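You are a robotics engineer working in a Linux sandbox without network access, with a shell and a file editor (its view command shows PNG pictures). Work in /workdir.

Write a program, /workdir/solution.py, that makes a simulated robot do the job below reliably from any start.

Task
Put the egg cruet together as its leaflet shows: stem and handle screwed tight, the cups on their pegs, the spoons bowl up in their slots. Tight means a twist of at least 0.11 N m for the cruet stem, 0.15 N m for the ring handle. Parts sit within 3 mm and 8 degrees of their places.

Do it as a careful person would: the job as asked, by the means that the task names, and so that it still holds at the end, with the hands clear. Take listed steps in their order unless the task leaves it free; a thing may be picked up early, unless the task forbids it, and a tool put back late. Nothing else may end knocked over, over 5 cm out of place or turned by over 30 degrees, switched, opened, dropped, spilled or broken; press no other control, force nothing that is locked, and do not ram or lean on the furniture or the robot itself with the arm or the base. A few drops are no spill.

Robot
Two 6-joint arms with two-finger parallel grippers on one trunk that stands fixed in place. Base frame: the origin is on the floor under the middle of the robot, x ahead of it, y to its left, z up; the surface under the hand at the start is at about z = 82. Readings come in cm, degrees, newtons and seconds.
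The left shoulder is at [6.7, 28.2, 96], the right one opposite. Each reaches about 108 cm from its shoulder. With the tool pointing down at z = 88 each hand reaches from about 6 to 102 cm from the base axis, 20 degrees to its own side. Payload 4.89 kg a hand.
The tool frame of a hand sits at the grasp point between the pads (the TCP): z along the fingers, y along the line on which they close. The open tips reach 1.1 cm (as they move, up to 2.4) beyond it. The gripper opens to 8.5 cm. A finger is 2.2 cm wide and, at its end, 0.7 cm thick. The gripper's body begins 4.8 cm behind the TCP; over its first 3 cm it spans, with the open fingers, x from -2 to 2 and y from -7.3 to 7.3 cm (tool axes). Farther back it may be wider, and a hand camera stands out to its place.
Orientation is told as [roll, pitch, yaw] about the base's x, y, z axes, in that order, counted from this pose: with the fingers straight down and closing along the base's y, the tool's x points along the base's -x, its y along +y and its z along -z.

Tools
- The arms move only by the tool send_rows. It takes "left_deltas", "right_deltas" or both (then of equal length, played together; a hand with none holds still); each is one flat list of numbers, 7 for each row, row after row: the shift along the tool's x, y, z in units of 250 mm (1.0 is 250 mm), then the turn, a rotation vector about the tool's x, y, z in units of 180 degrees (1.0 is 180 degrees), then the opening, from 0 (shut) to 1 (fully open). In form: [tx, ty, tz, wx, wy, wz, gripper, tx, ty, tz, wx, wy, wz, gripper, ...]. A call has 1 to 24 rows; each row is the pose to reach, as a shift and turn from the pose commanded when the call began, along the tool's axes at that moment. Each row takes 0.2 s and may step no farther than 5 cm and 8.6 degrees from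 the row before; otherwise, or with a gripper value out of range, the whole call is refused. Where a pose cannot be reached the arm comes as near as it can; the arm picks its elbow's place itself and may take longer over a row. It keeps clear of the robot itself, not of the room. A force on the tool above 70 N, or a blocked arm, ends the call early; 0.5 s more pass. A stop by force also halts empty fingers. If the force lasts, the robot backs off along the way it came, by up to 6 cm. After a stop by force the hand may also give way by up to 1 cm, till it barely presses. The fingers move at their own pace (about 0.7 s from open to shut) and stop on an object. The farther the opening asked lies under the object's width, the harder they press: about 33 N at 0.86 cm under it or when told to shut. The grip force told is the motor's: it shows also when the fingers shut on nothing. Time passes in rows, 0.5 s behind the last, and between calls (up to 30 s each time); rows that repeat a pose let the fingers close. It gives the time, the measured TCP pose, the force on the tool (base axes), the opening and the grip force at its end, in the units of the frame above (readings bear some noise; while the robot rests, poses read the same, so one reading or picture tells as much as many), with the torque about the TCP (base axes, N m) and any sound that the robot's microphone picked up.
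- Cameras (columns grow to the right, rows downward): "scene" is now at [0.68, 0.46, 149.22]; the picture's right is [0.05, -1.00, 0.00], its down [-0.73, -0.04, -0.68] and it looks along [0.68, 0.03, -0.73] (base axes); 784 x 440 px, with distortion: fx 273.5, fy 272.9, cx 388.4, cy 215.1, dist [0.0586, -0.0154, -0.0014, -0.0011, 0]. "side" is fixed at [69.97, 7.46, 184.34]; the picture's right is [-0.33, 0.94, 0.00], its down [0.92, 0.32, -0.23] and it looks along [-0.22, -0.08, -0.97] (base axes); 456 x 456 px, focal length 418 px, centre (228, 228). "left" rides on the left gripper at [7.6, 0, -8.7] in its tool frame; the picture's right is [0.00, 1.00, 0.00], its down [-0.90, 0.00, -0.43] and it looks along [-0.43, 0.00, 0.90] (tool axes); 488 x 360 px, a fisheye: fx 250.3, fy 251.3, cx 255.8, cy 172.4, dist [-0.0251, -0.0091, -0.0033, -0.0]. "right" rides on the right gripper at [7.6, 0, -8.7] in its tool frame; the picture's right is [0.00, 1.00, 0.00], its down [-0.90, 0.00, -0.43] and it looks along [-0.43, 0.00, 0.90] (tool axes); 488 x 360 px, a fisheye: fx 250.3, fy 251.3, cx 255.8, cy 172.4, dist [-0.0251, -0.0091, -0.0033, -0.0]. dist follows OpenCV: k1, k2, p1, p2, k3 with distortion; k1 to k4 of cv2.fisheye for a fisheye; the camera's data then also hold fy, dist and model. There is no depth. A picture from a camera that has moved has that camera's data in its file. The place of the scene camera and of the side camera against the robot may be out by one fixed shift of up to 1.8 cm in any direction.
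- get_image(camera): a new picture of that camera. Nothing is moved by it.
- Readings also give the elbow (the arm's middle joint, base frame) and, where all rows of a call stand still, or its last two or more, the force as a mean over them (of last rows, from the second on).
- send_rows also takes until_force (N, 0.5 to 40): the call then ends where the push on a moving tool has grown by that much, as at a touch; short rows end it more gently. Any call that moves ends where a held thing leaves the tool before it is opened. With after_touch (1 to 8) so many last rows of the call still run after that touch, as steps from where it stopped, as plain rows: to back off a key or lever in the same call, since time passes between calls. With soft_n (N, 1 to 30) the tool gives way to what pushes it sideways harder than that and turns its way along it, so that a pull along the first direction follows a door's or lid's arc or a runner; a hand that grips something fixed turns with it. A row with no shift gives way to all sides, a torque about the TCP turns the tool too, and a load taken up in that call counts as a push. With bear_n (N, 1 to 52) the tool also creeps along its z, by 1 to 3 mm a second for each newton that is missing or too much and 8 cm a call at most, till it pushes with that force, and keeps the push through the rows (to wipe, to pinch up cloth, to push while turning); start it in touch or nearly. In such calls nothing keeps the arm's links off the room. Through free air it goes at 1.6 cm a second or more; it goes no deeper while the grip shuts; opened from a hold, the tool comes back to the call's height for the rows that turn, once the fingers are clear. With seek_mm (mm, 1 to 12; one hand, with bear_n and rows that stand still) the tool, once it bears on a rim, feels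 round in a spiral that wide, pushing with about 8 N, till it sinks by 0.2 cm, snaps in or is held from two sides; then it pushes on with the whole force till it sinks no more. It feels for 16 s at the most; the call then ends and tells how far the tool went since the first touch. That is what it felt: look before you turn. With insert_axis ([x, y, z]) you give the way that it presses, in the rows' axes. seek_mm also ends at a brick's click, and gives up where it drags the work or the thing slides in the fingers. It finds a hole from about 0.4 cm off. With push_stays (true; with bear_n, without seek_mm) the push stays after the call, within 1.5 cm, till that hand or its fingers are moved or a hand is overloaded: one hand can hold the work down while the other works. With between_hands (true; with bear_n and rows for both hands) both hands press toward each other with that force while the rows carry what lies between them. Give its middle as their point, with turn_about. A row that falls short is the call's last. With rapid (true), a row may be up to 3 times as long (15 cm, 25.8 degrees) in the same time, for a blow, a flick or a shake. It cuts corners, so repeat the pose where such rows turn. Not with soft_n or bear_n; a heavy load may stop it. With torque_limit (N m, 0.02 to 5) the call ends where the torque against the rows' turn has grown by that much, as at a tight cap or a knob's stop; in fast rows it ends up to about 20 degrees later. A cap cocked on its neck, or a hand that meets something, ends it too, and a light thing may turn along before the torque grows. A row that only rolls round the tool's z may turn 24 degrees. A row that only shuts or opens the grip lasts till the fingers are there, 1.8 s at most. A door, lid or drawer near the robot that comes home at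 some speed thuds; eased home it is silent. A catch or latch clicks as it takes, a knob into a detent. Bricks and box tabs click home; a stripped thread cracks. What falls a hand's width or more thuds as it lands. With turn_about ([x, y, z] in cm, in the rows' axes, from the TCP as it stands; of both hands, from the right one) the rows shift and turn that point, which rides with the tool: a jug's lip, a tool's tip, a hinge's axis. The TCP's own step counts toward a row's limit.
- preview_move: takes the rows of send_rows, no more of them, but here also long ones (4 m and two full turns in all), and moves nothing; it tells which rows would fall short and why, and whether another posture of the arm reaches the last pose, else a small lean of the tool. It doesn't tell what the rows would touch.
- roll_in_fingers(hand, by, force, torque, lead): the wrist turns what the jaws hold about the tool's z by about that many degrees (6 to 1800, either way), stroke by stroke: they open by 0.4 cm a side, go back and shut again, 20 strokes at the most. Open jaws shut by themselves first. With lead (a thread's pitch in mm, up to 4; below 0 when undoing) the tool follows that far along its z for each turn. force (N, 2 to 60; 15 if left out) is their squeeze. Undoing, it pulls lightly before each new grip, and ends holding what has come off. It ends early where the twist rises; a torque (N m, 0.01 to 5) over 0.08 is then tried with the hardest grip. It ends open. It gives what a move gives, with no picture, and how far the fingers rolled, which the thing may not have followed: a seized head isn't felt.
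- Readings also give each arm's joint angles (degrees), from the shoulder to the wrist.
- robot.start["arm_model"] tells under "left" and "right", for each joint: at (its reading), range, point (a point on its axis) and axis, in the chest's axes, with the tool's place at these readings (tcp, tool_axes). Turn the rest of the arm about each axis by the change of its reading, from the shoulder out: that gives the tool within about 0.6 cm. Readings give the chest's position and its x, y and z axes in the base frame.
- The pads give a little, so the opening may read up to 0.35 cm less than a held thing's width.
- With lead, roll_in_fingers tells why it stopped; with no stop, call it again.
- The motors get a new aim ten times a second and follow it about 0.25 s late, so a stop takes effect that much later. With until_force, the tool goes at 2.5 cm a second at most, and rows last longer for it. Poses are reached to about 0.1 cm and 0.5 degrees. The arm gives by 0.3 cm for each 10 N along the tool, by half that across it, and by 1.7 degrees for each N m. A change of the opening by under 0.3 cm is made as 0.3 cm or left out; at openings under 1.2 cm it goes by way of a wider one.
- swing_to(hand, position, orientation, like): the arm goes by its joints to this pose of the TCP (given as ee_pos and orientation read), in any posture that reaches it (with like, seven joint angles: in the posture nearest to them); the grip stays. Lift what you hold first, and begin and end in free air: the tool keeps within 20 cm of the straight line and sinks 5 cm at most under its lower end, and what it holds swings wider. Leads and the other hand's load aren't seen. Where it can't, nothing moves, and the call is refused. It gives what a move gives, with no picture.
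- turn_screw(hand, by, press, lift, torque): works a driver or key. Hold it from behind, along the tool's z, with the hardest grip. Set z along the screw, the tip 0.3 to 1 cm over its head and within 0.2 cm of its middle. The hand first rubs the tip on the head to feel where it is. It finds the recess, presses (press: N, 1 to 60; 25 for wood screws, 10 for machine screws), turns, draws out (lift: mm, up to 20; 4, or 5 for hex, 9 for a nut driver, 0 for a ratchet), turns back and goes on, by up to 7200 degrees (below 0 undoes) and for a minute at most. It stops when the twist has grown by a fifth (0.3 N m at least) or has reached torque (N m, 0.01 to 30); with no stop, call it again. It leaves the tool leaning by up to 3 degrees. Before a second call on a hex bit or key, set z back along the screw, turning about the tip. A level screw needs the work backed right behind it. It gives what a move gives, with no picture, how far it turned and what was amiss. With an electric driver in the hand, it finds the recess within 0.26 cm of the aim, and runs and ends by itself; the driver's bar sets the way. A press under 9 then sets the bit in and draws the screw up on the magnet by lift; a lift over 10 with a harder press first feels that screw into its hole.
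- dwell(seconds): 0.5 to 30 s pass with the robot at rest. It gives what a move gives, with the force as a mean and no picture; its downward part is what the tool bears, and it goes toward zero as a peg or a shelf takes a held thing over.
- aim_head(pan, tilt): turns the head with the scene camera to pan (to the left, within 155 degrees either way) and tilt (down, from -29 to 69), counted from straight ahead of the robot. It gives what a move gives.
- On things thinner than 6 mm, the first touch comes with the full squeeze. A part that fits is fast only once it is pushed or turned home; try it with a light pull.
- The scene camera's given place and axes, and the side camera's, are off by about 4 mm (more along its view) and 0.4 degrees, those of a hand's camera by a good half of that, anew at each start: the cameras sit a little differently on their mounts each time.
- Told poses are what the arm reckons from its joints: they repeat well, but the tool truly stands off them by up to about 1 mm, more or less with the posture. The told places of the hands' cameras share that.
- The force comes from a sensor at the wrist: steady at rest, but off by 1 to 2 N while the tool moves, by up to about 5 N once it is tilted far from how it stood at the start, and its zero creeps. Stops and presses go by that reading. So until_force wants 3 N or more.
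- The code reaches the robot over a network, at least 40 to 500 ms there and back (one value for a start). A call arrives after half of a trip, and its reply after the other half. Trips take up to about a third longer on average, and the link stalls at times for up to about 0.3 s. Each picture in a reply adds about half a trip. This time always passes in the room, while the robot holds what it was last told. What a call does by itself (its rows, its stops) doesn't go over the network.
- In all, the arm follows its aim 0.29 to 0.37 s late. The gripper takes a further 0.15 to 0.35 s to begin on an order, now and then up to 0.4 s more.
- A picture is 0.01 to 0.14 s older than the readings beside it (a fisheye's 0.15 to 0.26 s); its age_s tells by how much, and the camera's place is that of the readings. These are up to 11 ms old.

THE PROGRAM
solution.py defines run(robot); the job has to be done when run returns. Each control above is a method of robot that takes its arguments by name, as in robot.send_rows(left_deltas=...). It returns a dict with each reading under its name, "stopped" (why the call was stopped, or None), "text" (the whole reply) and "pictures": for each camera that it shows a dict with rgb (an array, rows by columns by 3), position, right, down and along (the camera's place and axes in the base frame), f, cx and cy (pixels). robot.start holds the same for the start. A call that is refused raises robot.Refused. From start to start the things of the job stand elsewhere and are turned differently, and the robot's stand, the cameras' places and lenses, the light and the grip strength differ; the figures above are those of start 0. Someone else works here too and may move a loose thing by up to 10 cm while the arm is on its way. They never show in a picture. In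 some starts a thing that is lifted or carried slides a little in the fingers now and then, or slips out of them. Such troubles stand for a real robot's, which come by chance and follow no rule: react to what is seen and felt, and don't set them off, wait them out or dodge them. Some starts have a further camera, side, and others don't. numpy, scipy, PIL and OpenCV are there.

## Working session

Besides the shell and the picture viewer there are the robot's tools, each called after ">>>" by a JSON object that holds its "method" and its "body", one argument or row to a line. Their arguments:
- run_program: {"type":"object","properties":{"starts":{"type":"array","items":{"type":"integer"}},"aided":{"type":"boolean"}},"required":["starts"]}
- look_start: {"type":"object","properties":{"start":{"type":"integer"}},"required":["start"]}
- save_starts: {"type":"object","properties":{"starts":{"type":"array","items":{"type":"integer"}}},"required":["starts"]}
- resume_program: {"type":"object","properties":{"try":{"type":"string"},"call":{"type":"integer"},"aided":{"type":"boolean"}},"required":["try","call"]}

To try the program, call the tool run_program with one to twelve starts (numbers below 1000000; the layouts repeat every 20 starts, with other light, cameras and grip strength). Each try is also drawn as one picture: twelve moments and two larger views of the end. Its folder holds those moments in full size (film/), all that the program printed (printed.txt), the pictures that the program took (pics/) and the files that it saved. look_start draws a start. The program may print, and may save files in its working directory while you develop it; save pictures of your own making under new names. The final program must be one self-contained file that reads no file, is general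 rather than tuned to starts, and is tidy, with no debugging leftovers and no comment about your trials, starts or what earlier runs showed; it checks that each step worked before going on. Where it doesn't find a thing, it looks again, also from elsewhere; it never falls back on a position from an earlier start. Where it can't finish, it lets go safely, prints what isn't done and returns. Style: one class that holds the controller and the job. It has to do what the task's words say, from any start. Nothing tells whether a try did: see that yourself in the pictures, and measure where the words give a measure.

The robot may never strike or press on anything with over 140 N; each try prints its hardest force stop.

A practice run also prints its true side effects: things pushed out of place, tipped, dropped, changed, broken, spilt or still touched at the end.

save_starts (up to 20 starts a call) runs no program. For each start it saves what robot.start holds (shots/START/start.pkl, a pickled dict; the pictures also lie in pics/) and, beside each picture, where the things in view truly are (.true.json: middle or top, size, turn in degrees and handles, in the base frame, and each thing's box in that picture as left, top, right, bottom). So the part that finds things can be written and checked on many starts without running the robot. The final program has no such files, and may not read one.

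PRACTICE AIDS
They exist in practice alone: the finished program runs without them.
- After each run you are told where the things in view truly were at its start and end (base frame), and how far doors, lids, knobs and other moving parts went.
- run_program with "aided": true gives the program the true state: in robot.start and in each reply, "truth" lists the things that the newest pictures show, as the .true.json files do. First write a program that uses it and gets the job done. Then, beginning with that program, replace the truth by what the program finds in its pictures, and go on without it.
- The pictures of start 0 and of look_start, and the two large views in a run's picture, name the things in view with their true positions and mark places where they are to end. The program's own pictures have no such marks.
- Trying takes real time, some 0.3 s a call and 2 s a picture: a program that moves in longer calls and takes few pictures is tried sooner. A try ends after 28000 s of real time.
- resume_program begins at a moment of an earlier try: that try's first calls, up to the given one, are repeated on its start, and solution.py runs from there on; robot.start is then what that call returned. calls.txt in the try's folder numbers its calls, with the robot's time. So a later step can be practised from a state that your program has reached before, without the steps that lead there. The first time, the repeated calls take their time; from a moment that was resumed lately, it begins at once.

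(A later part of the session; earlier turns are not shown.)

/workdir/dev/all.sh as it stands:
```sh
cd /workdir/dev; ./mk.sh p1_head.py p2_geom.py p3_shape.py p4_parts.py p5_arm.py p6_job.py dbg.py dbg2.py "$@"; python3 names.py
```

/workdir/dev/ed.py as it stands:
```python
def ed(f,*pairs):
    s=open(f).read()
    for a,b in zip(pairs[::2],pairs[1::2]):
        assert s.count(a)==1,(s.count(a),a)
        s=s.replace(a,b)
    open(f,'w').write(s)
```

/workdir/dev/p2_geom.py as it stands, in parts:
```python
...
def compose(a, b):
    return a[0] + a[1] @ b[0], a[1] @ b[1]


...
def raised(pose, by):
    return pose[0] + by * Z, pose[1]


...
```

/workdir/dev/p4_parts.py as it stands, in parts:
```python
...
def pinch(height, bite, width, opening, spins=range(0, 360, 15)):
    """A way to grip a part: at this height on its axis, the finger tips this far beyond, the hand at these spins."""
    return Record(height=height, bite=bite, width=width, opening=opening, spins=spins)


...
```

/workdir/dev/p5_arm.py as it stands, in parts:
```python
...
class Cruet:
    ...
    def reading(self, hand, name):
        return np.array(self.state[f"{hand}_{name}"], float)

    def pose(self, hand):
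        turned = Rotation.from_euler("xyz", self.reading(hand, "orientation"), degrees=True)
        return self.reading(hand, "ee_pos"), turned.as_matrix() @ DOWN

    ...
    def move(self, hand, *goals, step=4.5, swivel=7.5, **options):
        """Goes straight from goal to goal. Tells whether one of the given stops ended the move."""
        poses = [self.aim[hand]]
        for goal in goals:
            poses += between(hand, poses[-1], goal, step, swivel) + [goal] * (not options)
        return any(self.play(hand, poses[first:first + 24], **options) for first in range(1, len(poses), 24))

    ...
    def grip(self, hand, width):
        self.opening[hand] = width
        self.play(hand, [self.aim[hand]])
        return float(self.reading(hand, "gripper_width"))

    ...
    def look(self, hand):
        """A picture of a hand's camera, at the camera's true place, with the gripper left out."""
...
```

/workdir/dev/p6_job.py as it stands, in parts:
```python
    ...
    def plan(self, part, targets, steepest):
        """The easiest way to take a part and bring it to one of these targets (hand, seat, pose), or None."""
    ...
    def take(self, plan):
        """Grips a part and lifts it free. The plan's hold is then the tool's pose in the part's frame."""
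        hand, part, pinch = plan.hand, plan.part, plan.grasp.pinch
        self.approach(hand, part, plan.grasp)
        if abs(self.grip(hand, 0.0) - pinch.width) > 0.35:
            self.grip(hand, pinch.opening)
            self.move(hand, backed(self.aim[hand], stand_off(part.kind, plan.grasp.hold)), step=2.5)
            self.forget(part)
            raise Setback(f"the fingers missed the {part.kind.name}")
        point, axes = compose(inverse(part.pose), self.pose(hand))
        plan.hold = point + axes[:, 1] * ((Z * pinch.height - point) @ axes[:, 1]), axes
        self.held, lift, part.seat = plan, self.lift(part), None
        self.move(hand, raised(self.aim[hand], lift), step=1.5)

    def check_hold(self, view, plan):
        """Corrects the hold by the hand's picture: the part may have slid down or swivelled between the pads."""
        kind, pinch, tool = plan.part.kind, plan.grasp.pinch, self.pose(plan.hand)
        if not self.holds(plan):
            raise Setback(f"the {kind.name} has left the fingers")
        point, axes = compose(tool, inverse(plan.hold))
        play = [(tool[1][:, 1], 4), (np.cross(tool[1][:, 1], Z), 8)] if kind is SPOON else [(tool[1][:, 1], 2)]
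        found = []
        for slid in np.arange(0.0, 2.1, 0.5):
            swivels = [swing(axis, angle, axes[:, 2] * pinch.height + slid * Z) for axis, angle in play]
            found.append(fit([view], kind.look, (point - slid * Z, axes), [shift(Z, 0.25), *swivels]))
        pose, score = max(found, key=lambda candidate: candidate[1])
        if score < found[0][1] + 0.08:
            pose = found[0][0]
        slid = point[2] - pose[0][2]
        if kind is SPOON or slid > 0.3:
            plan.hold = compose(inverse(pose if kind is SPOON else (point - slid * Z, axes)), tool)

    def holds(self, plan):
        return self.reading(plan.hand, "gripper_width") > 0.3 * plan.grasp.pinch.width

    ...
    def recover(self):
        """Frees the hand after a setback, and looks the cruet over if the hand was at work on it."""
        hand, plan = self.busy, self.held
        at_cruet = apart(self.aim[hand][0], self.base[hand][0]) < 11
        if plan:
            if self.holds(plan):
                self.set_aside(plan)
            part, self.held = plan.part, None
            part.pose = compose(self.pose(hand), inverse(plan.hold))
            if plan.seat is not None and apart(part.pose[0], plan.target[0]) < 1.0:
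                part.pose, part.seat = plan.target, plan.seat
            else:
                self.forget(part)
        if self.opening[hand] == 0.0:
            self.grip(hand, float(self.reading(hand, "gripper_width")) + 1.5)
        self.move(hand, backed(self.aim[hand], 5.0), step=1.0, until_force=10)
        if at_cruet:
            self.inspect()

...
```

```bash
cd /workdir/dev; python3 - <<'EOF'
from ed import ed
ed('p6_job.py','''        if abs(self.grip(hand, 0.0) - pinch.width) > 0.35:
            self.grip(hand, pinch.opening)''','''        width = self.grip(hand, 0.0)
        if abs(width - pinch.width) > 0.35:
            self.grip(hand, pinch.opening)''',
'''        self.move(hand, raised(self.aim[hand], lift), step=1.5)
''','''        self.move(hand, raised(self.aim[hand], lift), step=1.5)
        if self.width(hand) < width - 0.3:
            self.grip(hand, 0.0)
            self.check_hold(self.look(hand), plan)
            self.move(hand, raised(compose(part.pose, plan.hold), lift), step=1.5)
''',
'''        for slid in np.arange(0.0, 2.1, 0.5):''','''        for slid in np.arange(0.0, 2.1 if self.width(plan.hand) > pinch.width - 0.4 else 5.1, 0.5):''',
'''        return self.reading(plan.hand, "gripper_width") > 0.3 * plan.grasp.pinch.width''','''        return self.width(plan.hand) > 0.2''',
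'''float(self.reading(hand, "gripper_width")) + 1.5''','self.width(hand) + 1.5')
s=open('p5_arm.py').read()
s=s.replace('float(self.reading(hand, "gripper_width"))','self.width(hand)').replace('self.reading(hand, "gripper_width")','self.width(hand)')
s=s.replace('''    def pose(self, hand):''','''    def width(self, hand):
        return float(self.reading(hand, "gripper_width"))

    def pose(self, hand):''')
open('p5_arm.py','w').write(s)
ed('dbg.py',"'ways', ","'ways', 'width', 'likeliest', ")
EOF
grep -h ' w [0-9.]*' ../runs/01[79]*/log.txt | sed 's/.* w \([-0-9.]*\).*/\1/' | awk '$1<0.65' | sort -n | uniq -c | tr '\n' ' '; bash all.sh
```

```text
     56 0.0 
```

>>> {"method": "run_program", "body": {
  "starts": [120,121,107,110,112,113,114,115,116,117,118,119],
  "aided": true
}}

```text
start 120: the program ran to its end; ended at 1503 s after 521 calls; force stops 0; side effects: none; picture: runs/021_start120/film.png
truly, at the start (base frame, cm): plated egg cup middle [66.6, -19.1, 85.6], turned -89.0 degrees; plated egg cup middle [66.7, -26.7, 85.6], turned -89.0 degrees; plated egg cup middle [63.1, -40.5, 84.6], turned -68.0 degrees; plated egg cup middle [60.6, -19.2, 85.6], turned -89.0 degrees; plated egg cup middle [66.3, -32.7, 85.6], turned 174.0 degrees; plated egg cup middle [60.8, -34.4, 85.6], turned -89.0 degrees; slotted spoon plate middle [54.9, 15.3, 83.7], turned -84.0 degrees; gilt collar middle [57.8, 33.5, 83.6], turned 67.0 degrees; egg spoon middle [61.8, 34.3, 88.6], turned -84.0 degrees; egg spoon middle [62.2, 30.4, 88.6], turned -84.0 degrees; egg spoon middle [62.6, 26.4, 88.6], turned -84.0 degrees; egg spoon middle [63.0, 22.4, 88.6], turned -84.0 degrees; egg spoon middle [63.4, 18.4, 88.6], turned -84.0 degrees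; egg spoon middle [63.8, 14.4, 88.6], turned -84.0 degrees; cruet stem middle [52.2, 34.4, 88.6], turned -84.0 degrees; ring handle middle [58.4, 24.6, 83.6], turned -85.0 degrees
truly, at the end (base frame, cm): plated egg cup middle [55.6, 2.6, 86.0], turned -107.0 degrees; plated egg cup middle [60.5, -8.1, 86.0], turned -166.0 degrees; plated egg cup middle [67.4, 1.4, 86.0], turned -28.0 degrees; plated egg cup middle [53.6, -5.7, 85.3], turned -103.0 degrees; plated egg cup middle [66.6, -5.3, 86.0], turned 178.0 degrees; plated egg cup middle [61.8, 5.4, 86.0], turned -12.0 degrees; slotted spoon plate middle [54.9, 15.3, 83.7], turned -84.0 degrees; gilt collar middle [57.8, 33.5, 83.6], turned 67.0 degrees; egg spoon middle [61.8, 34.3, 88.6], turned -84.0 degrees; egg spoon middle [62.2, 30.4, 88.6], turned -84.0 degrees; egg spoon middle [62.6, 26.4, 88.6], turned -84.0 degrees; egg spoon middle [63.0, 22.4, 88.6], turned -84.0 degrees; egg spoon middle [63.4, 18.4, 88.6], turned -84.0 degrees; egg spoon middle [63.8, 14.4, 88.6], turned -84.0 degrees; cruet stem middle [61.1, -1.4, 90.4], turned -120.0 degrees; ring handle middle [58.4, 24.6, 83.6], turned -85.0 degrees
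Setback: the right hand fell short
Setback: the right hand fell short
Setback: no way to take the cup
Setback: no way to take the cup
Setback: no way to take the cup
Setback: no way to take the cup
Setback: no way to take the cup
Setback: no way to take the cup
Setback: no way to take the cup
CAP ['cup', 'plate', 'collar', 'handle', 'spoon'] 0
t=1503

start 121: the program ran to its end; ended at 1049 s after 490 calls; force stops 0; side effects: none; picture: runs/021_start121/film.png
truly, at the start (base frame, cm): plated egg cup middle [71.9, -38.7, 85.6], turned 90.0 degrees; plated egg cup middle [69.5, -45.7, 85.6], turned -91.0 degrees; plated egg cup middle [68.6, -59.6, 84.6], turned 158.0 degrees; plated egg cup middle [56.3, -42.3, 83.9], turned -96.0 degrees; plated egg cup middle [61.4, -59.7, 84.6], turned 118.0 degrees; plated egg cup middle [57.2, -49.3, 83.9], turned 93.0 degrees; slotted spoon plate middle [57.1, -2.6, 83.7], turned -81.0 degrees; gilt collar middle [63.0, 14.3, 83.6], turned 90.0 degrees; egg spoon middle [68.8, 15.4, 88.6], turned -94.0 degrees; egg spoon middle [68.5, 11.4, 88.6], turned -94.0 degrees; egg spoon middle [68.2, 7.4, 88.6], turned -94.0 degrees; egg spoon middle [67.9, 3.4, 88.6], turned -94.0 degrees; egg spoon middle [67.7, -0.5, 88.6], turned -94.0 degrees; egg spoon middle [67.4, -4.5, 88.6], turned -94.0 degrees; cruet stem middle [59.3, 17.1, 88.6], turned -94.0 degrees; ring handle middle [60.3, 10.2, 83.6], turned -17.0 degrees
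truly, at the end (base frame, cm): plated egg cup middle [59.4, -24.4, 86.0], turned 88.0 degrees; plated egg cup middle [59.7, -17.7, 86.0], turned -123.0 degrees; plated egg cup middle [65.2, -28.1, 86.0], turned 126.0 degrees; plated egg cup middle [71.2, -24.9, 86.0], turned 177.0 degrees; plated egg cup middle [65.7, -14.5, 86.0], turned -170.0 degrees; plated egg cup middle [71.4, -18.1, 86.0], turned -3.0 degrees; slotted spoon plate middle [65.4, -21.2, 92.9], turned -93.0 degrees; gilt collar middle [65.5, -21.3, 94.4], turned 71.0 degrees; egg spoon middle [69.2, -21.4, 91.0], turned 88.0 degrees; egg spoon middle [67.6, -18.0, 91.0], turned 148.0 degrees; egg spoon middle [67.2, -24.6, 91.0], turned 28.0 degrees; egg spoon middle [61.7, -21.1, 91.0], turned -92.0 degrees; egg spoon middle [63.7, -17.8, 91.0], turned -152.0 degrees; egg spoon middle [63.4, -24.5, 91.0], turned -32.0 degrees; cruet stem middle [65.4, -21.3, 90.4], turned -127.0 degrees; ring handle middle [65.4, -21.3, 98.0], turned -5.0 degrees
The cruet is put together.
t=1049

start 107: the program ran to its end; ended at 1186 s after 584 calls; force stops 0; side effects: none; picture: runs/021_start107/film.png
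truly, at the start (base frame, cm): plated egg cup middle [82.5, -25.0, 85.6], turned -89.0 degrees; plated egg cup middle [81.8, -46.6, 84.6], turned 10.0 degrees; plated egg cup middle [82.8, -40.2, 85.6], turned -89.0 degrees; plated egg cup middle [75.1, -26.9, 85.6], turned 175.0 degrees; plated egg cup middle [80.6, -34.0, 85.6], turned -3.0 degrees; plated egg cup middle [69.3, -41.2, 83.9], turned 120.0 degrees; slotted spoon plate middle [70.4, 9.1, 83.7], turned -85.0 degrees; gilt collar middle [72.7, 19.9, 83.6], turned -60.0 degrees; egg spoon middle [77.7, 28.0, 88.6], turned -85.0 degrees; egg spoon middle [78.0, 24.0, 88.6], turned -85.0 degrees; egg spoon middle [78.4, 20.0, 88.6], turned -85.0 degrees; egg spoon middle [78.7, 16.0, 88.6], turned -85.0 degrees; egg spoon middle [79.0, 12.0, 88.6], turned -85.0 degrees; egg spoon middle [79.4, 8.0, 88.6], turned -85.0 degrees; cruet stem middle [68.2, 28.2, 88.6], turned -85.0 degrees; ring handle middle [72.2, 23.9, 83.6], turned -4.0 degrees
truly, at the end (base frame, cm): plated egg cup middle [72.0, -11.9, 86.0], turned -88.0 degrees; plated egg cup middle [83.7, -11.7, 86.0], turned 34.0 degrees; plated egg cup middle [77.6, -1.6, 86.0], turned -72.0 degrees; plated egg cup middle [77.9, -15.2, 86.0], turned 132.0 degrees; plated egg cup middle [71.8, -5.1, 86.0], turned -15.0 degrees; plated egg cup middle [83.6, -4.9, 86.0], turned 88.0 degrees; slotted spoon plate middle [77.8, -8.4, 92.9], turned -29.0 degrees; gilt collar middle [77.8, -8.3, 94.4], turned -115.0 degrees; egg spoon middle [73.9, -8.4, 91.0], turned -88.0 degrees; egg spoon middle [79.8, -11.6, 91.0], turned 32.0 degrees; egg spoon middle [81.5, -8.2, 91.0], turned 92.0 degrees; egg spoon middle [75.9, -11.6, 91.0], turned -28.0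 degrees; egg spoon middle [79.6, -4.9, 91.0], turned 152.0 degrees; egg spoon middle [75.8, -5.0, 91.0], turned -149.0 degrees; cruet stem middle [77.7, -8.4, 90.4], turned -114.0 degrees; ring handle middle [77.7, -8.4, 98.0], turned 177.0 degrees
Setback: stopped in row 3 (left hand): the held thing left the tool; the commanded pose is now the measured one
Setback: the fingers met something at the spoon
The cruet is put together.
t=1186

start 110: the program ran to its end; ended at 867 s after 424 calls; force stops 0; side effects: none; picture: runs/021_start110/film.png
truly, at the start (base frame, cm): plated egg cup middle [65.6, -36.3, 85.6], turned -91.0 degrees; plated egg cup middle [65.5, -42.6, 85.6], turned -6.0 degrees; plated egg cup middle [65.3, -51.5, 85.6], turned -91.0 degrees; plated egg cup middle [59.6, -36.2, 85.6], turned -91.0 degrees; plated egg cup middle [55.8, -57.9, 84.6], turned -106.0 degrees; plated egg cup middle [52.0, -44.3, 83.9], turned 81.0 degrees; slotted spoon plate middle [53.1, -0.6, 83.7], turned -94.0 degrees; gilt collar middle [59.5, 10.3, 83.6], turned -127.0 degrees; egg spoon middle [63.2, 16.9, 88.6], turned -94.0 degrees; egg spoon middle [62.9, 12.9, 88.6], turned -94.0 degrees; egg spoon middle [62.6, 8.9, 88.6], turned -94.0 degrees; egg spoon middle [62.4, 4.9, 88.6], turned -94.0 degrees; egg spoon middle [62.1, 1.0, 88.6], turned -94.0 degrees; egg spoon middle [61.8, -3.0, 88.6], turned -94.0 degrees; cruet stem middle [53.8, 18.6, 88.6], turned -94.0 degrees; ring handle middle [53.1, 8.1, 85.8], turned -94.0 degrees
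truly, at the end (base frame, cm): plated egg cup middle [60.9, -26.1, 86.0], turned -167.0 degrees; plated egg cup middle [55.2, -15.9, 86.0], turned -37.0 degrees; plated egg cup middle [61.2, -12.6, 86.0], turned -29.0 degrees; plated egg cup middle [55.1, -22.7, 86.0], turned -61.0 degrees; plated egg cup middle [66.9, -23.0, 86.0], turned -75.0 degrees; plated egg cup middle [67.0, -16.2, 86.0], turned 50.0 degrees; slotted spoon plate middle [61.1, -19.4, 92.9], turned -151.0 degrees; gilt collar middle [61.1, -19.4, 94.4], turned -128.0 degrees; egg spoon middle [63.1, -16.1, 91.0], turned 149.0 degrees; egg spoon middle [62.9, -22.8, 91.0], turned 29.0 degrees; egg spoon middle [64.9, -19.5, 91.0], turned 89.0 degrees; egg spoon middle [59.3, -16.0, 91.0], turned -151.0 degrees; egg spoon middle [59.1, -22.8, 91.0], turned -31.0 degrees; egg spoon middle [57.2, -19.4, 91.0], turned -91.0 degrees; cruet stem middle [61.0, -19.4, 90.4], turned -125.0 degrees; ring handle middle [61.0, -19.4, 98.0], turned -97.0 degrees
The cruet is put together.
t=867

start 112: the program ran to its end; ended at 1160 s after 503 calls; force stops 0; side effects: none; picture: runs/021_start112/film.png
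truly, at the start (base frame, cm): plated egg cup middle [67.3, -19.9, 85.6], turned 101.0 degrees; plated egg cup middle [66.9, -41.3, 84.6], turned -92.0 degrees; plated egg cup middle [75.1, -33.7, 85.6], turned -81.0 degrees; plated egg cup middle [74.6, -24.9, 85.6], turned -168.0 degrees; plated egg cup middle [68.1, -27.1, 85.6], turned -81.0 degrees; plated egg cup middle [69.2, -34.6, 85.6], turned -81.0 degrees; slotted spoon plate middle [60.5, 15.3, 83.7], turned -85.0 degrees; gilt collar middle [62.9, 27.0, 83.6], turned -134.0 degrees; egg spoon middle [67.5, 34.3, 88.6], turned -85.0 degrees; egg spoon middle [67.9, 30.3, 88.6], turned -85.0 degrees; egg spoon middle [68.3, 26.3, 88.6], turned -85.0 degrees; egg spoon middle [68.6, 22.3, 88.6], turned -85.0 degrees; egg spoon middle [69.0, 18.3, 88.6], turned -85.0 degrees; egg spoon middle [69.4, 14.3, 88.6], turned -85.0 degrees; cruet stem middle [58.0, 34.4, 88.6], turned -85.0 degrees; ring handle middle [57.3, 25.4, 83.6], turned -50.0 degrees
truly, at the end (base frame, cm): plated egg cup middle [62.0, 0.0, 86.0], turned 120.0 degrees; plated egg cup middle [73.8, 1.0, 86.0], turned -71.0 degrees; plated egg cup middle [67.6, 3.9, 86.0], turned -23.0 degrees; plated egg cup middle [62.6, -6.7, 86.0], turned -149.0 degrees; plated egg cup middle [68.8, -9.7, 86.0], turned -92.0 degrees; plated egg cup middle [74.3, -5.8, 86.0], turned -92.0 degrees; slotted spoon plate middle [68.2, -2.9, 92.9], turned -146.0 degrees; gilt collar middle [68.1, -2.8, 94.4], turned -144.0 degrees; egg spoon middle [70.4, -6.1, 91.0], turned 35.0 degrees; egg spoon middle [72.1, -2.6, 91.0], turned 95.0 degrees; egg spoon middle [70.0, 0.6, 91.0], turned 155.0 degrees; egg spoon middle [64.4, -3.2, 91.0], turned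 -85.0 degrees; egg spoon middle [66.0, 0.3, 91.0], turned -145.0 degrees; egg spoon middle [66.6, -6.4, 91.0], turned -25.0 degrees; cruet stem middle [68.2, -2.8, 90.4], turned -110.0 degrees; ring handle middle [68.2, -2.8, 98.0], turned -171.0 degrees
Setback: stopped in row 12 (left hand): the held thing left the tool; the commanded pose is now the measured one
Setback: the handle has left the fingers
Setback: the fingers missed the handle
The cruet is put together.
t=1160

start 113: the program ran to its end; ended at 1053 s after 527 calls; force stops 0; side effects: none; picture: runs/021_start113/film.png
truly, at the start (base frame, cm): plated egg cup middle [72.8, -26.3, 85.6], turned -91.0 degrees; plated egg cup middle [72.6, -33.9, 85.6], turned -91.0 degrees; plated egg cup middle [72.4, -41.5, 85.6], turned -91.0 degrees; plated egg cup middle [58.9, -26.9, 83.9], turned 57.0 degrees; plated egg cup middle [66.6, -33.7, 85.6], turned -91.0 degrees; plated egg cup middle [65.6, -48.2, 84.6], turned 174.0 degrees; slotted spoon plate middle [62.1, 9.6, 83.7], turned -89.0 degrees; gilt collar middle [62.2, 20.2, 83.6], turned -149.0 degrees; egg spoon middle [70.8, 27.9, 88.6], turned -89.0 degrees; egg spoon middle [70.8, 23.9, 88.6], turned -89.0 degrees; egg spoon middle [70.8, 19.9, 88.6], turned -89.0 degrees; egg spoon middle [70.9, 15.9, 88.6], turned -89.0 degrees; egg spoon middle [70.9, 11.9, 88.6], turned -89.0 degrees; egg spoon middle [70.9, 7.9, 88.6], turned -89.0 degrees; cruet stem middle [61.3, 28.8, 88.6], turned -89.0 degrees; ring handle middle [66.2, 25.4, 83.6], turned -17.0 degrees
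truly, at the end (base frame, cm): plated egg cup middle [62.2, -12.4, 86.0], turned -78.0 degrees; plated egg cup middle [62.4, -5.7, 86.0], turned -138.0 degrees; plated egg cup middle [68.3, -2.3, 86.0], turned -29.0 degrees; plated egg cup middle [74.2, -5.9, 86.0], turned -61.0 degrees; plated egg cup middle [68.0, -16.0, 86.0], turned -138.0 degrees; plated egg cup middle [74.0, -12.7, 86.0], turned -173.0 degrees; slotted spoon plate middle [68.3, -9.2, 92.9], turned -31.0 degrees; gilt collar middle [68.2, -9.2, 94.4], turned 127.0 degrees; egg spoon middle [70.2, -5.8, 91.0], turned 149.0 degrees; egg spoon middle [64.4, -9.2, 91.0], turned -90.0 degrees; egg spoon middle [70.1, -12.5, 91.0], turned 30.0 degrees; egg spoon middle [66.4, -5.7, 91.0], turned -150.0 degrees; egg spoon middle [72.1, -9.2, 91.0], turned 90.0 degrees; egg spoon middle [66.2, -12.5, 91.0], turned -31.0 degrees; cruet stem middle [68.2, -9.2, 90.4], turned -120.0 degrees; ring handle middle [68.2, -9.2, 98.0], turned -47.0 degrees
Setback: stopped in row 6 (right hand): the held thing left the tool; the commanded pose is now the measured one
The cruet is put together.
t=1053

start 114: the program ran to its end; ended at 1504 s after 625 calls; force stops 0; side effects: none; picture: runs/021_start114/film.png
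truly, at the start (base frame, cm): plated egg cup middle [81.5, -24.4, 85.6], turned -95.0 degrees; plated egg cup middle [80.4, -29.9, 85.6], turned -99.0 degrees; plated egg cup middle [80.1, -39.5, 85.6], turned -95.0 degrees; plated egg cup middle [75.5, -23.8, 85.6], turned -95.0 degrees; plated egg cup middle [74.8, -31.4, 85.6], turned -95.0 degrees; plated egg cup middle [75.2, -45.4, 84.6], turned -71.0 degrees; slotted spoon plate middle [74.2, 12.1, 83.7], turned -95.0 degrees; gilt collar middle [81.5, 21.9, 83.6], turned -97.0 degrees; egg spoon middle [84.6, 29.4, 88.6], turned -95.0 degrees; egg spoon middle [84.2, 25.5, 88.6], turned -95.0 degrees; egg spoon middle [83.9, 21.5, 88.6], turned -95.0 degrees; egg spoon middle [83.5, 17.5, 88.6], turned -95.0 degrees; egg spoon middle [83.2, 13.5, 88.6], turned -95.0 degrees; egg spoon middle [82.8, 9.5, 88.6], turned -95.0 degrees; cruet stem middle [75.2, 31.3, 88.6], turned -95.0 degrees; ring handle middle [76.0, 20.9, 83.6], turned 50.0 degrees
truly, at the end (base frame, cm): plated egg cup middle [72.7, -3.1, 86.0], turned -175.0 degrees; plated egg cup middle [77.5, -13.8, 86.0], turned -150.0 degrees; plated egg cup middle [78.8, -0.3, 86.0], turned -40.0 degrees; plated egg cup middle [72.0, -10.0, 86.0], turned -40.0 degrees; plated egg cup middle [83.7, -11.0, 86.0], turned -100.0 degrees; plated egg cup middle [84.3, -4.3, 86.0], turned -61.0 degrees; slotted spoon plate middle [78.1, -7.1, 92.9], turned -156.0 degrees; gilt collar middle [78.2, -7.1, 94.4], turned 91.0 degrees; egg spoon middle [84.5, 30.0, 88.6], turned -94.0 degrees; egg spoon middle [74.3, -6.7, 91.0], turned -94.0 degrees; egg spoon middle [76.6, -3.6, 91.0], turned -155.0 degrees; egg spoon middle [82.0, -7.4, 91.0],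 turned 85.0 degrees; egg spoon middle [76.0, -10.2, 91.0], turned -35.0 degrees; egg spoon middle [79.7, -10.5, 91.0], turned 25.0 degrees; cruet stem middle [78.2, -7.1, 90.4], turned -131.0 degrees; ring handle middle [78.2, -7.1, 98.0], turned -102.0 degrees
Setback: the right hand fell short
Setback: no way to take the spoon
Setback: no way to take the spoon
Setback: no way to take the spoon
Setback: no way to take the spoon
Setback: no way to take the spoon
Setback: no way to take the spoon
Setback: no way to take the spoon
Setback: no way to take the spoon
CAP ['spoon'] 5
t=1504

start 115: the program ran to its end; ended at 1501 s after 837 calls; force stops 0; side effects: cruet spoon is still touched; picture: runs/021_start115/film.png
truly, at the start (base frame, cm): plated egg cup middle [85.8, -23.8, 85.6], turned -88.0 degrees; plated egg cup middle [86.1, -31.4, 85.6], turned -88.0 degrees; plated egg cup middle [86.4, -39.0, 85.6], turned -88.0 degrees; plated egg cup middle [73.2, -25.5, 83.9], turned 75.0 degrees; plated egg cup middle [79.4, -45.6, 84.6], turned -1.0 degrees; plated egg cup middle [80.6, -37.8, 85.6], turned -82.0 degrees; slotted spoon plate middle [73.7, 11.5, 83.7], turned -88.0 degrees; gilt collar middle [76.7, 25.8, 83.6], turned -160.0 degrees; egg spoon middle [81.8, 30.0, 88.6], turned -88.0 degrees; egg spoon middle [81.9, 26.0, 88.6], turned -88.0 degrees; egg spoon middle [82.1, 22.0, 88.6], turned -88.0 degrees; egg spoon middle [82.3, 18.0, 88.6], turned -88.0 degrees; egg spoon middle [82.4, 14.0, 88.6], turned -88.0 degrees; egg spoon middle [82.6, 10.0, 88.6], turned -88.0 degrees; cruet stem middle [72.2, 30.6, 88.6], turned -88.0 degrees; ring handle middle [72.7, 20.1, 85.8], turned -88.0 degrees
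truly, at the end (base frame, cm): plated egg cup middle [74.5, -10.7, 86.0], turned -70.0 degrees; plated egg cup middle [80.5, -13.9, 86.0], turned -129.0 degrees; plated egg cup middle [79.7, -0.3, 86.0], turned -40.0 degrees; plated egg cup middle [85.8, -3.4, 86.0], turned -57.0 degrees; plated egg cup middle [86.2, -10.2, 86.0], turned 9.0 degrees; plated egg cup middle [74.1, -4.0, 86.0], turned -123.0 degrees; slotted spoon plate middle [80.0, -7.1, 92.9], turned -155.0 degrees; gilt collar middle [80.1, -7.1, 94.4], turned 172.0 degrees; egg spoon middle [81.8, 30.0, 88.6], turned -88.0 degrees; egg spoon middle [82.1, -10.6, 97.9], turned 32.0 degrees; egg spoon middle [76.2, -6.9, 91.0], turned -87.0 degrees; egg spoon middle [59.7, 0.2, 82.5], turned -60.0 degrees; egg spoon middle [60.4, 0.1, 82.8], turned -129.0 degrees; egg spoon middle [59.9, 0.0, 82.2], turned -91.0 degrees; cruet stem middle [80.1, -7.1, 90.4], turned -113.0 degrees; ring handle middle [80.1, -7.1, 98.0], turned -138.0 degrees
Setback: the right hand fell short
Setback: the spoon does not go onto its seat
Setback: the spoon does not go onto its seat
Setback: the spoon does not go onto its seat
CAP ['spoon'] 1
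t=1501

start 116: the program ran to its end; ended at 1284 s after 545 calls; force stops 0; side effects: none; picture: runs/021_start116/film.png
truly, at the start (base frame, cm): plated egg cup middle [53.2, -61.5, 84.6], turned 113.0 degrees; plated egg cup middle [62.5, -47.8, 85.6], turned -93.0 degrees; plated egg cup middle [62.1, -55.4, 85.6], turned -93.0 degrees; plated egg cup middle [64.2, -40.2, 85.6], turned -147.0 degrees; plated egg cup middle [56.5, -47.4, 85.6], turned -93.0 degrees; plated egg cup middle [56.1, -55.0, 85.6], turned -93.0 degrees; slotted spoon plate middle [53.6, -4.3, 83.7], turned -96.0 degrees; gilt collar middle [60.0, 12.2, 83.6], turned -117.0 degrees; egg spoon middle [64.2, 13.0, 88.6], turned -96.0 degrees; egg spoon middle [63.8, 9.0, 88.6], turned -96.0 degrees; egg spoon middle [63.4, 5.0, 88.6], turned -96.0 degrees; egg spoon middle [63.0, 1.1, 88.6], turned -96.0 degrees; egg spoon middle [62.6, -2.9, 88.6], turned -96.0 degrees; egg spoon middle [62.2, -6.9, 88.6], turned -96.0 degrees; cruet stem middle [54.8, 14.9, 88.6], turned -96.0 degrees; ring handle middle [55.7, 3.7, 83.6], turned 29.0 degrees
truly, at the end (base frame, cm): plated egg cup middle [65.3, -20.0, 86.0], turned 154.0 degrees; plated egg cup middle [53.7, -19.2, 86.0], turned -113.0 degrees; plated egg cup middle [64.9, -26.8, 86.0], turned -77.0 degrees; plated egg cup middle [53.2, -26.0, 86.0], turned -151.0 degrees; plated egg cup middle [58.8, -29.8, 86.0], turned -96.0 degrees; plated egg cup middle [59.7, -16.3, 86.0], turned -67.0 degrees; slotted spoon plate middle [59.3, -23.0, 92.9], turned -154.0 degrees; gilt collar middle [59.3, -23.0, 94.4], turned -120.0 degrees; egg spoon middle [63.1, -23.3, 91.0], turned 87.0 degrees;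 egg spoon middle [61.5, -19.8, 91.0], turned 147.0 degrees; egg spoon middle [61.1, -26.5, 91.0], turned 26.0 degrees; egg spoon middle [55.5, -22.7, 91.0], turned -93.0 degrees; egg spoon middle [57.5, -19.5, 91.0], turned -154.0 degrees; egg spoon middle [57.2, -26.2, 91.0], turned -34.0 degrees; cruet stem middle [59.2, -23.1, 90.4], turned -130.0 degrees; ring handle middle [59.2, -23.1, 98.0], turned -8.0 degrees
Setback: the fingers met something at the handle
The cruet is put together.
t=1284

start 117: the program ran to its end; ended at 795 s after 405 calls; force stops 0; side effects: none; picture: runs/021_start117/film.png
truly, at the start (base frame, cm): plated egg cup middle [75.4, -22.0, 85.6], turned -84.0 degrees; plated egg cup middle [76.2, -29.6, 85.6], turned -84.0 degrees; plated egg cup middle [72.3, -44.4, 84.6], turned -104.0 degrees; plated egg cup middle [69.4, -22.7, 85.6], turned -84.0 degrees; plated egg cup middle [68.4, -30.6, 85.6], turned -167.0 degrees; plated egg cup middle [71.0, -37.8, 85.6], turned -84.0 degrees; slotted spoon plate middle [59.6, 11.7, 83.7], turned -83.0 degrees; gilt collar middle [60.3, 26.8, 83.6], turned -61.0 degrees; egg spoon middle [66.0, 30.9, 88.6], turned -83.0 degrees; egg spoon middle [66.6, 26.9, 88.6], turned -83.0 degrees; egg spoon middle [67.1, 22.9, 88.6], turned -83.0 degrees; egg spoon middle [67.6, 19.0, 88.6], turned -83.0 degrees; egg spoon middle [68.1, 15.0, 88.6], turned -83.0 degrees; egg spoon middle [68.6, 11.0, 88.6], turned -83.0 degrees; cruet stem middle [56.5, 30.6, 88.6], turned -83.0 degrees; ring handle middle [57.8, 20.2, 85.8], turned -83.0 degrees
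truly, at the end (base frame, cm): plated egg cup middle [63.3, -9.7, 86.0], turned -54.0 degrees; plated egg cup middle [62.6, -3.0, 86.0], turned -123.0 degrees; plated egg cup middle [74.3, -1.8, 86.0], turned -83.0 degrees; plated egg cup middle [69.4, -12.5, 86.0], turned -146.0 degrees; plated egg cup middle [68.1, 1.0, 86.0], turned -92.0 degrees; plated egg cup middle [75.0, -8.6, 86.0], turned -47.0 degrees; slotted spoon plate middle [68.7, -5.9, 92.9], turned -84.0 degrees; gilt collar middle [68.8, -5.8, 94.4], turned -23.0 degrees; egg spoon middle [70.9, -9.0, 91.0], turned 36.0 degrees; egg spoon middle [72.6, -5.4, 91.0], turned 96.0 degrees; egg spoon middle [66.6, -2.7, 91.0], turned -144.0 degrees; egg spoon middle [70.4, -2.3, 91.0], turned 156.0 degrees; egg spoon middle [67.1, -9.4, 91.0], turned -24.0 degrees; egg spoon middle [64.9, -6.2, 91.0], turned -84.0 degrees; cruet stem middle [68.7, -5.8, 90.4], turned -106.0 degrees; ring handle middle [68.7, -5.8, 98.0], turned -90.0 degrees
The cruet is put together.
t=795

start 118: the program ran to its end; ended at 1035 s after 476 calls; force stops 0; side effects: none; picture: runs/021_start118/film.png
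truly, at the start (base frame, cm): plated egg cup middle [61.6, -34.2, 85.6], turned -94.0 degrees; plated egg cup middle [61.2, -41.7, 85.6], turned -94.0 degrees; plated egg cup middle [60.7, -49.3, 85.6], turned -94.0 degrees; plated egg cup middle [55.7, -33.8, 85.6], turned -94.0 degrees; plated egg cup middle [55.2, -41.4, 85.6], turned -94.0 degrees; plated egg cup middle [50.8, -55.1, 83.9], turned -34.0 degrees; slotted spoon plate middle [54.5, 4.4, 83.7], turned -175.0 degrees; gilt collar middle [58.2, 13.3, 83.6], turned 130.0 degrees; egg spoon middle [62.6, 20.2, 88.6], turned -92.0 degrees; egg spoon middle [62.4, 16.2, 88.6], turned -92.0 degrees; egg spoon middle [62.3, 12.2, 88.6], turned -92.0 degrees; egg spoon middle [62.1, 8.2, 88.6], turned -92.0 degrees; egg spoon middle [61.9, 4.2, 88.6], turned -92.0 degrees; egg spoon middle [61.8, 0.2, 88.6], turned -92.0 degrees; cruet stem middle [53.1, 21.6, 88.6], turned -92.0 degrees; ring handle middle [58.2, 21.1, 83.6], turned -41.0 degrees
truly, at the end (base frame, cm): plated egg cup middle [52.4, -13.0, 86.0], turned -112.0 degrees; plated egg cup middle [58.4, -9.8, 86.0], turned -22.0 degrees; plated egg cup middle [63.9, -20.3, 86.0], turned -78.0 degrees; plated egg cup middle [52.1, -19.8, 86.0], turned -111.0 degrees; plated egg cup middle [57.9, -23.4, 86.0], turned -124.0 degrees; plated egg cup middle [64.1, -13.5, 86.0], turned 15.0 degrees; slotted spoon plate middle [58.2, -16.7, 92.9], turned -152.0 degrees; gilt collar middle [58.1, -16.6, 94.4], turned 143.0 degrees; egg spoon middle [62.0, -16.7, 91.0], turned 88.0 degrees; egg spoon middle [60.3, -13.4, 91.0], turned 148.0 degrees; egg spoon middle [56.2, -19.9, 91.0], turned -32.0 degrees; egg spoon middle [54.4, -16.5, 91.0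], turned -92.0 degrees; egg spoon middle [60.1, -20.0, 91.0], turned 28.0 degrees; egg spoon middle [56.4, -13.2, 91.0], turned -152.0 degrees; cruet stem middle [58.1, -16.6, 90.4], turned -125.0 degrees; ring handle middle [58.1, -16.6, 98.0], turned 42.0 degrees
The cruet is put together.
t=1034

start 119: the program ran to its end; ended at 1398 s after 643 calls; force stops 0; side effects: none; picture: runs/021_start119/film.png
truly, at the start (base frame, cm): plated egg cup middle [73.9, -17.6, 85.6], turned -84.0 degrees; plated egg cup middle [74.7, -25.2, 85.6], turned -84.0 degrees; plated egg cup middle [75.5, -32.7, 85.6], turned -84.0 degrees; plated egg cup middle [66.5, -22.9, 85.6], turned 58.0 degrees; plated egg cup middle [69.0, -29.6, 85.6], turned -108.0 degrees; plated egg cup middle [72.7, -39.7, 84.6], turned 41.0 degrees; slotted spoon plate middle [59.1, 17.1, 83.7], turned -85.0 degrees; gilt collar middle [59.8, 25.7, 83.6], turned -47.0 degrees; egg spoon middle [66.2, 36.0, 88.6], turned -85.0 degrees; egg spoon middle [66.6, 32.0, 88.6], turned -85.0 degrees; egg spoon middle [66.9, 28.1, 88.6], turned -85.0 degrees; egg spoon middle [67.3, 24.1, 88.6], turned -85.0 degrees; egg spoon middle [67.7, 20.1, 88.6], turned -85.0 degrees; egg spoon middle [68.0, 16.1, 88.6], turned -85.0 degrees; cruet stem middle [56.6, 36.1, 88.6], turned -85.0 degrees; ring handle middle [61.9, 30.8, 83.6], turned 61.0 degrees
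truly, at the end (base frame, cm): plated egg cup middle [60.9, 1.5, 86.0], turned -93.0 degrees; plated egg cup middle [67.9, -8.1, 86.0], turned -123.0 degrees; plated egg cup middle [73.3, -4.1, 86.0], turned -93.0 degrees; plated egg cup middle [61.7, -5.2, 86.0], turned 123.0 degrees; plated egg cup middle [66.5, 5.4, 86.0], turned -57.0 degrees; plated egg cup middle [72.7, 2.7, 86.0], turned 62.0 degrees; slotted spoon plate middle [67.2, -1.3, 92.9], turned -85.0 degrees; gilt collar middle [67.2, -1.3, 94.4], turned -83.0 degrees; egg spoon middle [69.5, -4.5, 91.0], turned 37.0 degrees; egg spoon middle [71.1, -0.9, 91.0], turned 97.0 degrees; egg spoon middle [68.9, 2.2, 91.0], turned 157.0 degrees; egg spoon middle [63.5, -1.6, 91.0], turned -83.0 degrees; egg spoon middle [65.0, 1.9, 91.0], turned -143.0 degrees; egg spoon middle [65.6, -4.8, 91.0], turned -24.0 degrees; cruet stem middle [67.2, -1.3, 90.4], turned -124.0 degrees; ring handle middle [67.2, -1.3, 98.0], turned -169.0 degrees
Setback: the collar is not where it was
Setback: the fingers met something at the handle
Setback: the fingers met something at the handle
Setback: the handle is not where it was
The cruet is put together.
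t=1398
```

```bash
cd /workdir/dev; mkdir -p bak021; cp p?_*.py bak021; for r in 120 114 115; do echo == $r; ./L 021_$r 0 1500 . 170 | grep -v '\. fit' | grep -B9 -A5 'fell short' | grep -v '!! \(carry\|fetch\|take\)' | head -34; done
```

```text
== 120
. t=515.2 r n=11 [63.11 -40.59 91.01] [-0.1 0.2 -15.3] F [-0.2 0.2 0.5] Tz 0.03 w 5.64
. view 60 right
. likeness 0.76 last 0.79
. TRUE confirm cup true-model [0.09 -0.05 0.] tilt 0/0 yaw -68.0/0
. t=518.6 r n=10 {until_force: 5} [63.03 -40.48 86.45] [-0.1 0.2 -15.3] F [-0.1 0.0 0.7] Tz 0.02 w 5.64
. t=521.1 r n=1 [63.03 -40.48 86.47] [-0.2 0.2 -15.2] F [0.2 -0.2 0.1] Tz 0.02 w 4.16
. t=522.6 r n=3 [62.97 -40.46 88.67] [-0.1 0.2 -15.2] F [0.1 0.2 -0.4] Tz 0.0 w 4.16
> lower t=523 {hand=right part=cup@<[63.01 -40.45 82.] x[1. 0 0.]>
. t=527.0 r n=16 [54.95 -4.06 92.17] [0.1 -0.2 -35.9] F [-2.1 -0.6 24.9] Tz -0.05 w 4.08
!! lower Setback the right hand fell short
> recover t=527
> set_aside t=527 {hand=right part=cup@<[63.01 -40.45 82.] x[1. 0 0.]> grasp={pinch={height=4.00} spin=345 lean=0 slant=0.00 cost=0.00} seat=4 target=<[54.89 -4.18 83.4] 
> lower t=527 {hand=right part=cup@<[63.01 -40.45 82.] x[1. 0 0.]>
. t=530.5 r n=12 [41.45 -2.7 87.65] [0.0 0.7 44.9] F [0.5 0.3 -0.2] Tz -0.01 w 3.93
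!! lower Setback the right hand fell short
!! set_aside Setback the right hand fell short
!! recover Setback the right hand fell short
> recover t=530
> set_aside t=530 {hand=right part=cup@<[63.01 -40.45 82.] x[1. 0 0.]> grasp={pinch={height=4.00} spin=345 lean=0 slant=0.00 cost=0.00} seat=None target=<[41.46 -2.55 82.
> lower t=530 {hand=right part=cup@<[63.01 -40.45 82.] x[1. 0 0.]>
. t=532.0 r n=2 [41.49 -2.52 88.65] [0.0 0.0 44.9] F [0.0 0.1 -0.6] Tz -0.01 w 3.93
. view 61 right
== 114
. TRUE shown cup true-model [0.22 0.02 0.] tilt 0/0 yaw -175.0/-80
. shown cup 4 [0.17 0.73 0.84]
. TRUE shown cup true-model [0.07 0 0.] tilt 0/0 yaw -150.0/-50
. base moved [-0.1 0 0.] turned 0.1 None
> fetch t=973 spoon
> carry t=973 {hand=left part=spoon@<[82.8 9.47 83.6] x[0.09 1. 0.]>
> take t=973 {hand=left part=spoon@<[82.8 9.47 83.6] x[0.09 1. 0.]>
> approach t=973 left spoon@<[82.8 9.47 83.6] x[0.09 1. 0.]>
. t=981.1 r n=15 [42.9 -60.63 111.35] [0.0 -0.1 1.1] F [-0.3 0.9 0.3] Tz 0.0 w 8.5
!! approach Setback the right hand fell short
> recover t=981
. t=984.2 r n=6 {until_force: 10} [42.88 -60.61 116.33] [-0.1 -0.1 1.2] F [-0.3 0.9 -0.1] Tz -0.02 w 8.5
> fetch t=984 spoon
> carry t=984 {hand=right part=spoon@<[82.8 9.47 83.6] x[0.09 1. 0.]>
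> take t=984 {hand=right part=spoon@<[82.8 9.47 83.6] x[0.09 1. 0.]>
== 115
. TRUE shown cup true-model [-0.03 0.05 0.] tilt 0/0 yaw -40.0/48
. shown cup 1 [0.79 0.27 0.26]
. TRUE shown cup true-model [0.02 -0.04 0.] tilt 0/0 yaw -57.0/-162
. base moved [-0.3 -0.04 0.] turned 0.5 None
> fetch t=682 spoon
> carry t=682 {hand=left part=spoon@<[82.62 10.05 83.6] x[-0.05 1. 0.]>
> take t=682 {hand=left part=spoon@<[82.62 10.05 83.6] x[-0.05 1. 0.]>
> approach t=682 left spoon@<[82.62 10.05 83.6] x[-0.05 1. 0.]>
. t=689.4 r n=15 [43.13 -60.83 111.23] [0.0 -0.3 1.4] F [0.2 0.0 -0.4] Tz 0.0 w 8.51
!! approach Setback the right hand fell short
> recover t=689
. t=692.2 r n=6 {until_force: 10} [43.1 -60.83 116.23] [0.0 -0.3 1.5] F [0.4 -0.1 -0.4] Tz -0.03 w 8.51
> fetch t=692 spoon
> carry t=692 {hand=right part=spoon@<[82.62 10.05 83.6] x[-0.05 1. 0.]>
> take t=692 {hand=right part=spoon@<[82.62 10.05 83.6] x[-0.05 1. 0.]>
```

```bash
cd /workdir/dev; ./L 021_115 640 684 '^\. t=' 150 | tail -22;  ./L 021_115 692 760 '^\. t=|TRUE hold1' 150 | head -24
```

```text
. t=640.6 r n=24 {bear_n: 8 torque_limit: 0.1} [80.15 -6.9 100.49] [-0.1 0.0 57.0] F [1.1 0.3 -0.1] Tz -0.14 w 0.73 STOP9 torque
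. t=641.6 r n=1 {bear_n: 12} [80.15 -6.9 100.49] [-0.1 0.0 55.7] F [0.9 -0.8 8.3] Tz 0.19 w 0.73
. t=646.1 r n=1 {bear_n: 12} [80.15 -6.9 100.49] [-0.1 -0.1 52.8] F [0.6 -0.5 10.8] Tz 0.21 w 0.73
. t=650.5 r n=1 {bear_n: 12} [80.15 -6.91 100.49] [-0.2 -0.1 49.7] F [0.3 -0.3 12.2] Tz 0.25 w 0.73
. t=654.9 r n=1 {bear_n: 12} [80.15 -6.91 100.48] [-0.2 -0.2 47.1] F [1.0 -0.2 12.2] Tz 0.29 w 0.73
. t=659.4 r n=1 {bear_n: 12} [80.16 -6.91 100.48] [-0.2 -0.2 44.1] F [1.0 -0.3 12.3] Tz 0.32 w 0.73
. t=663.8 r n=1 {bear_n: 12} [80.16 -6.92 100.48] [-0.1 -0.2 41.0] F [0.7 -0.3 10.7] Tz 0.36 w 0.73
. t=669.4 r n=1 [80.15 -6.92 100.46] [0.0 -0.3 40.9] F [-0.2 0.1 -0.1] Tz -0.02 w 5.19
. t=670.9 r n=3 [80.16 -6.92 103.94] [0.0 -0.3 40.4] F [0.2 -0.1 -0.7] Tz 0.0 w 5.19
. t=675.1 r n=17 [79.34 -3.62 102.51] [0.1 -0.2 -73.8] F [0.0 -0.3 -0.1] Tz 0.01 w 8.51
. t=678.4 r n=11 [76.74 -7.05 102.49] [0.3 -0.2 1.1] F [0.3 0.1 -0.5] Tz 0.01 w 8.51
. t=681.9 r n=11 [79.51 -10.51 102.53] [0.1 -0.1 76.4] F [0.6 0.5 -0.4] Tz -0.02 w 8.51
. t=692.2 r n=6 {until_force: 10} [43.1 -60.83 116.23] [0.0 -0.3 1.5] F [0.4 -0.1 -0.4] Tz -0.03 w 8.51
. t=697.2 r n=20 [80.86 9.83 97.07] [0.2 -19.5 2.5] F [-0.5 -0.6 0.3] Tz 0.02 w 2.79
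. t=700.1 r n=9 {until_force: 5} [82.24 9.89 93.2] [0.3 -19.6 2.4] F [-1.0 -0.6 0.5] Tz 0.04 w 2.79
. t=701.7 r n=1 [82.21 9.88 93.19] [0.2 -19.8 2.5] F [-1.2 -0.8 1.1] Tz 0.06 w 1.96
. t=703.9 r n=7 [82.25 9.91 101.89] [0.2 -19.8 2.5] F [-1.0 -1.3 -1.0] Tz 0.03 w 1.96
. t=706.4 r n=8 [76.03 -7.34 104.19] [0.2 -19.8 2.5] F [-1.4 -0.1 -0.8] Tz 0.0 w 1.96
. TRUE hold1 spoon true-model [0.04 -0.1 0.06] tilt 2/2 yaw -88.0/93
. t=708.1 r n=3 [76.01 -7.1 102.39] [-1.6 -19.8 3.1] F [-1.2 -1.0 0.3] Tz 0.06 w 1.96
. t=709.9 r n=5 [76.0 -7.09 102.41] [-1.6 -19.8 3.1] F [-0.8 -1.1 -0.3] Tz 0.07 w 1.96
. t=711.7 r n=5 [75.94 -6.96 102.39] [-1.6 -19.8 3.1] F [-1.1 -1.3 -0.1] Tz 0.08 w 1.96
. t=713.5 r n=5 [75.97 -7.09 102.4] [-1.6 -19.8 3.1] F [-1.0 -1.1 -0.1] Tz 0.06 w 1.96
. t=715.3 r n=23 {until_force: 4} [75.97 -7.07 102.08] [-1.6 -19.8 3.1] F [-0.8 -0.8 0.6] Tz 0.06 w 1.96 STOP5 force
. t=716.5 r n=2 [75.96 -7.08 103.52] [-1.6 -19.8 3.1] F [-0.5 -0.6 -0.3] Tz 0.03 w 1.96
. TRUE hold1 spoon true-model [0.03 -0.02 0.03] tilt 1/1 yaw -88.0/93
. t=718.2 r n=3 [75.93 -7.1 102.42] [-1.7 -20.3 3.1] F [-0.2 -1.1 -0.4] Tz 0.07 w 1.96
. t=720.0 r n=5 [75.96 -7.0 102.44] [-1.7 -20.3 3.1] F [-0.9 -0.9 0.1] Tz 0.07 w 1.96
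. t=721.8 r n=5 [75.82 -6.98 102.45] [-1.7 -20.3 3.1] F [-0.9 -0.8 -0.6] Tz 0.07 w 1.96
. t=723.6 r n=5 [75.92 -7.03 102.51] [-1.7 -20.3 3.1] F [-1.0 -1.1 -0.6] Tz 0.07 w 1.96
. t=725.4 r n=23 {until_force: 4} [75.84 -6.99 102.09] [-1.8 -20.3 3.1] F [-0.5 -1.1 1.0] Tz 0.07 w 1.96 STOP6 force
. t=726.6 r n=2 [75.82 -7.04 103.52] [-1.7 -20.3 3.1] F [-0.9 -1.3 -0.8] Tz 0.06 w 1.96
. TRUE hold1 spoon true-model [0.03 -0.06 0.03] tilt 0/0 yaw -88.0/93
. t=728.3 r n=3 [76.06 -7.13 102.44] [-1.7 -20.3 3.1] F [-0.9 -1.1 -0.5] Tz 0.05 w 1.96
. t=730.2 r n=5 [75.99 -7.05 102.43] [-1.7 -20.3 3.1] F [-0.4 -1.4 -0.5] Tz 0.08 w 1.96
. t=731.9 r n=23 {until_force: 4} [76.04 -7.05 102.09] [-1.7 -20.3 3.1] F [-0.2 -1.5 0.9] Tz 0.08 w 1.96 STOP6 force
```

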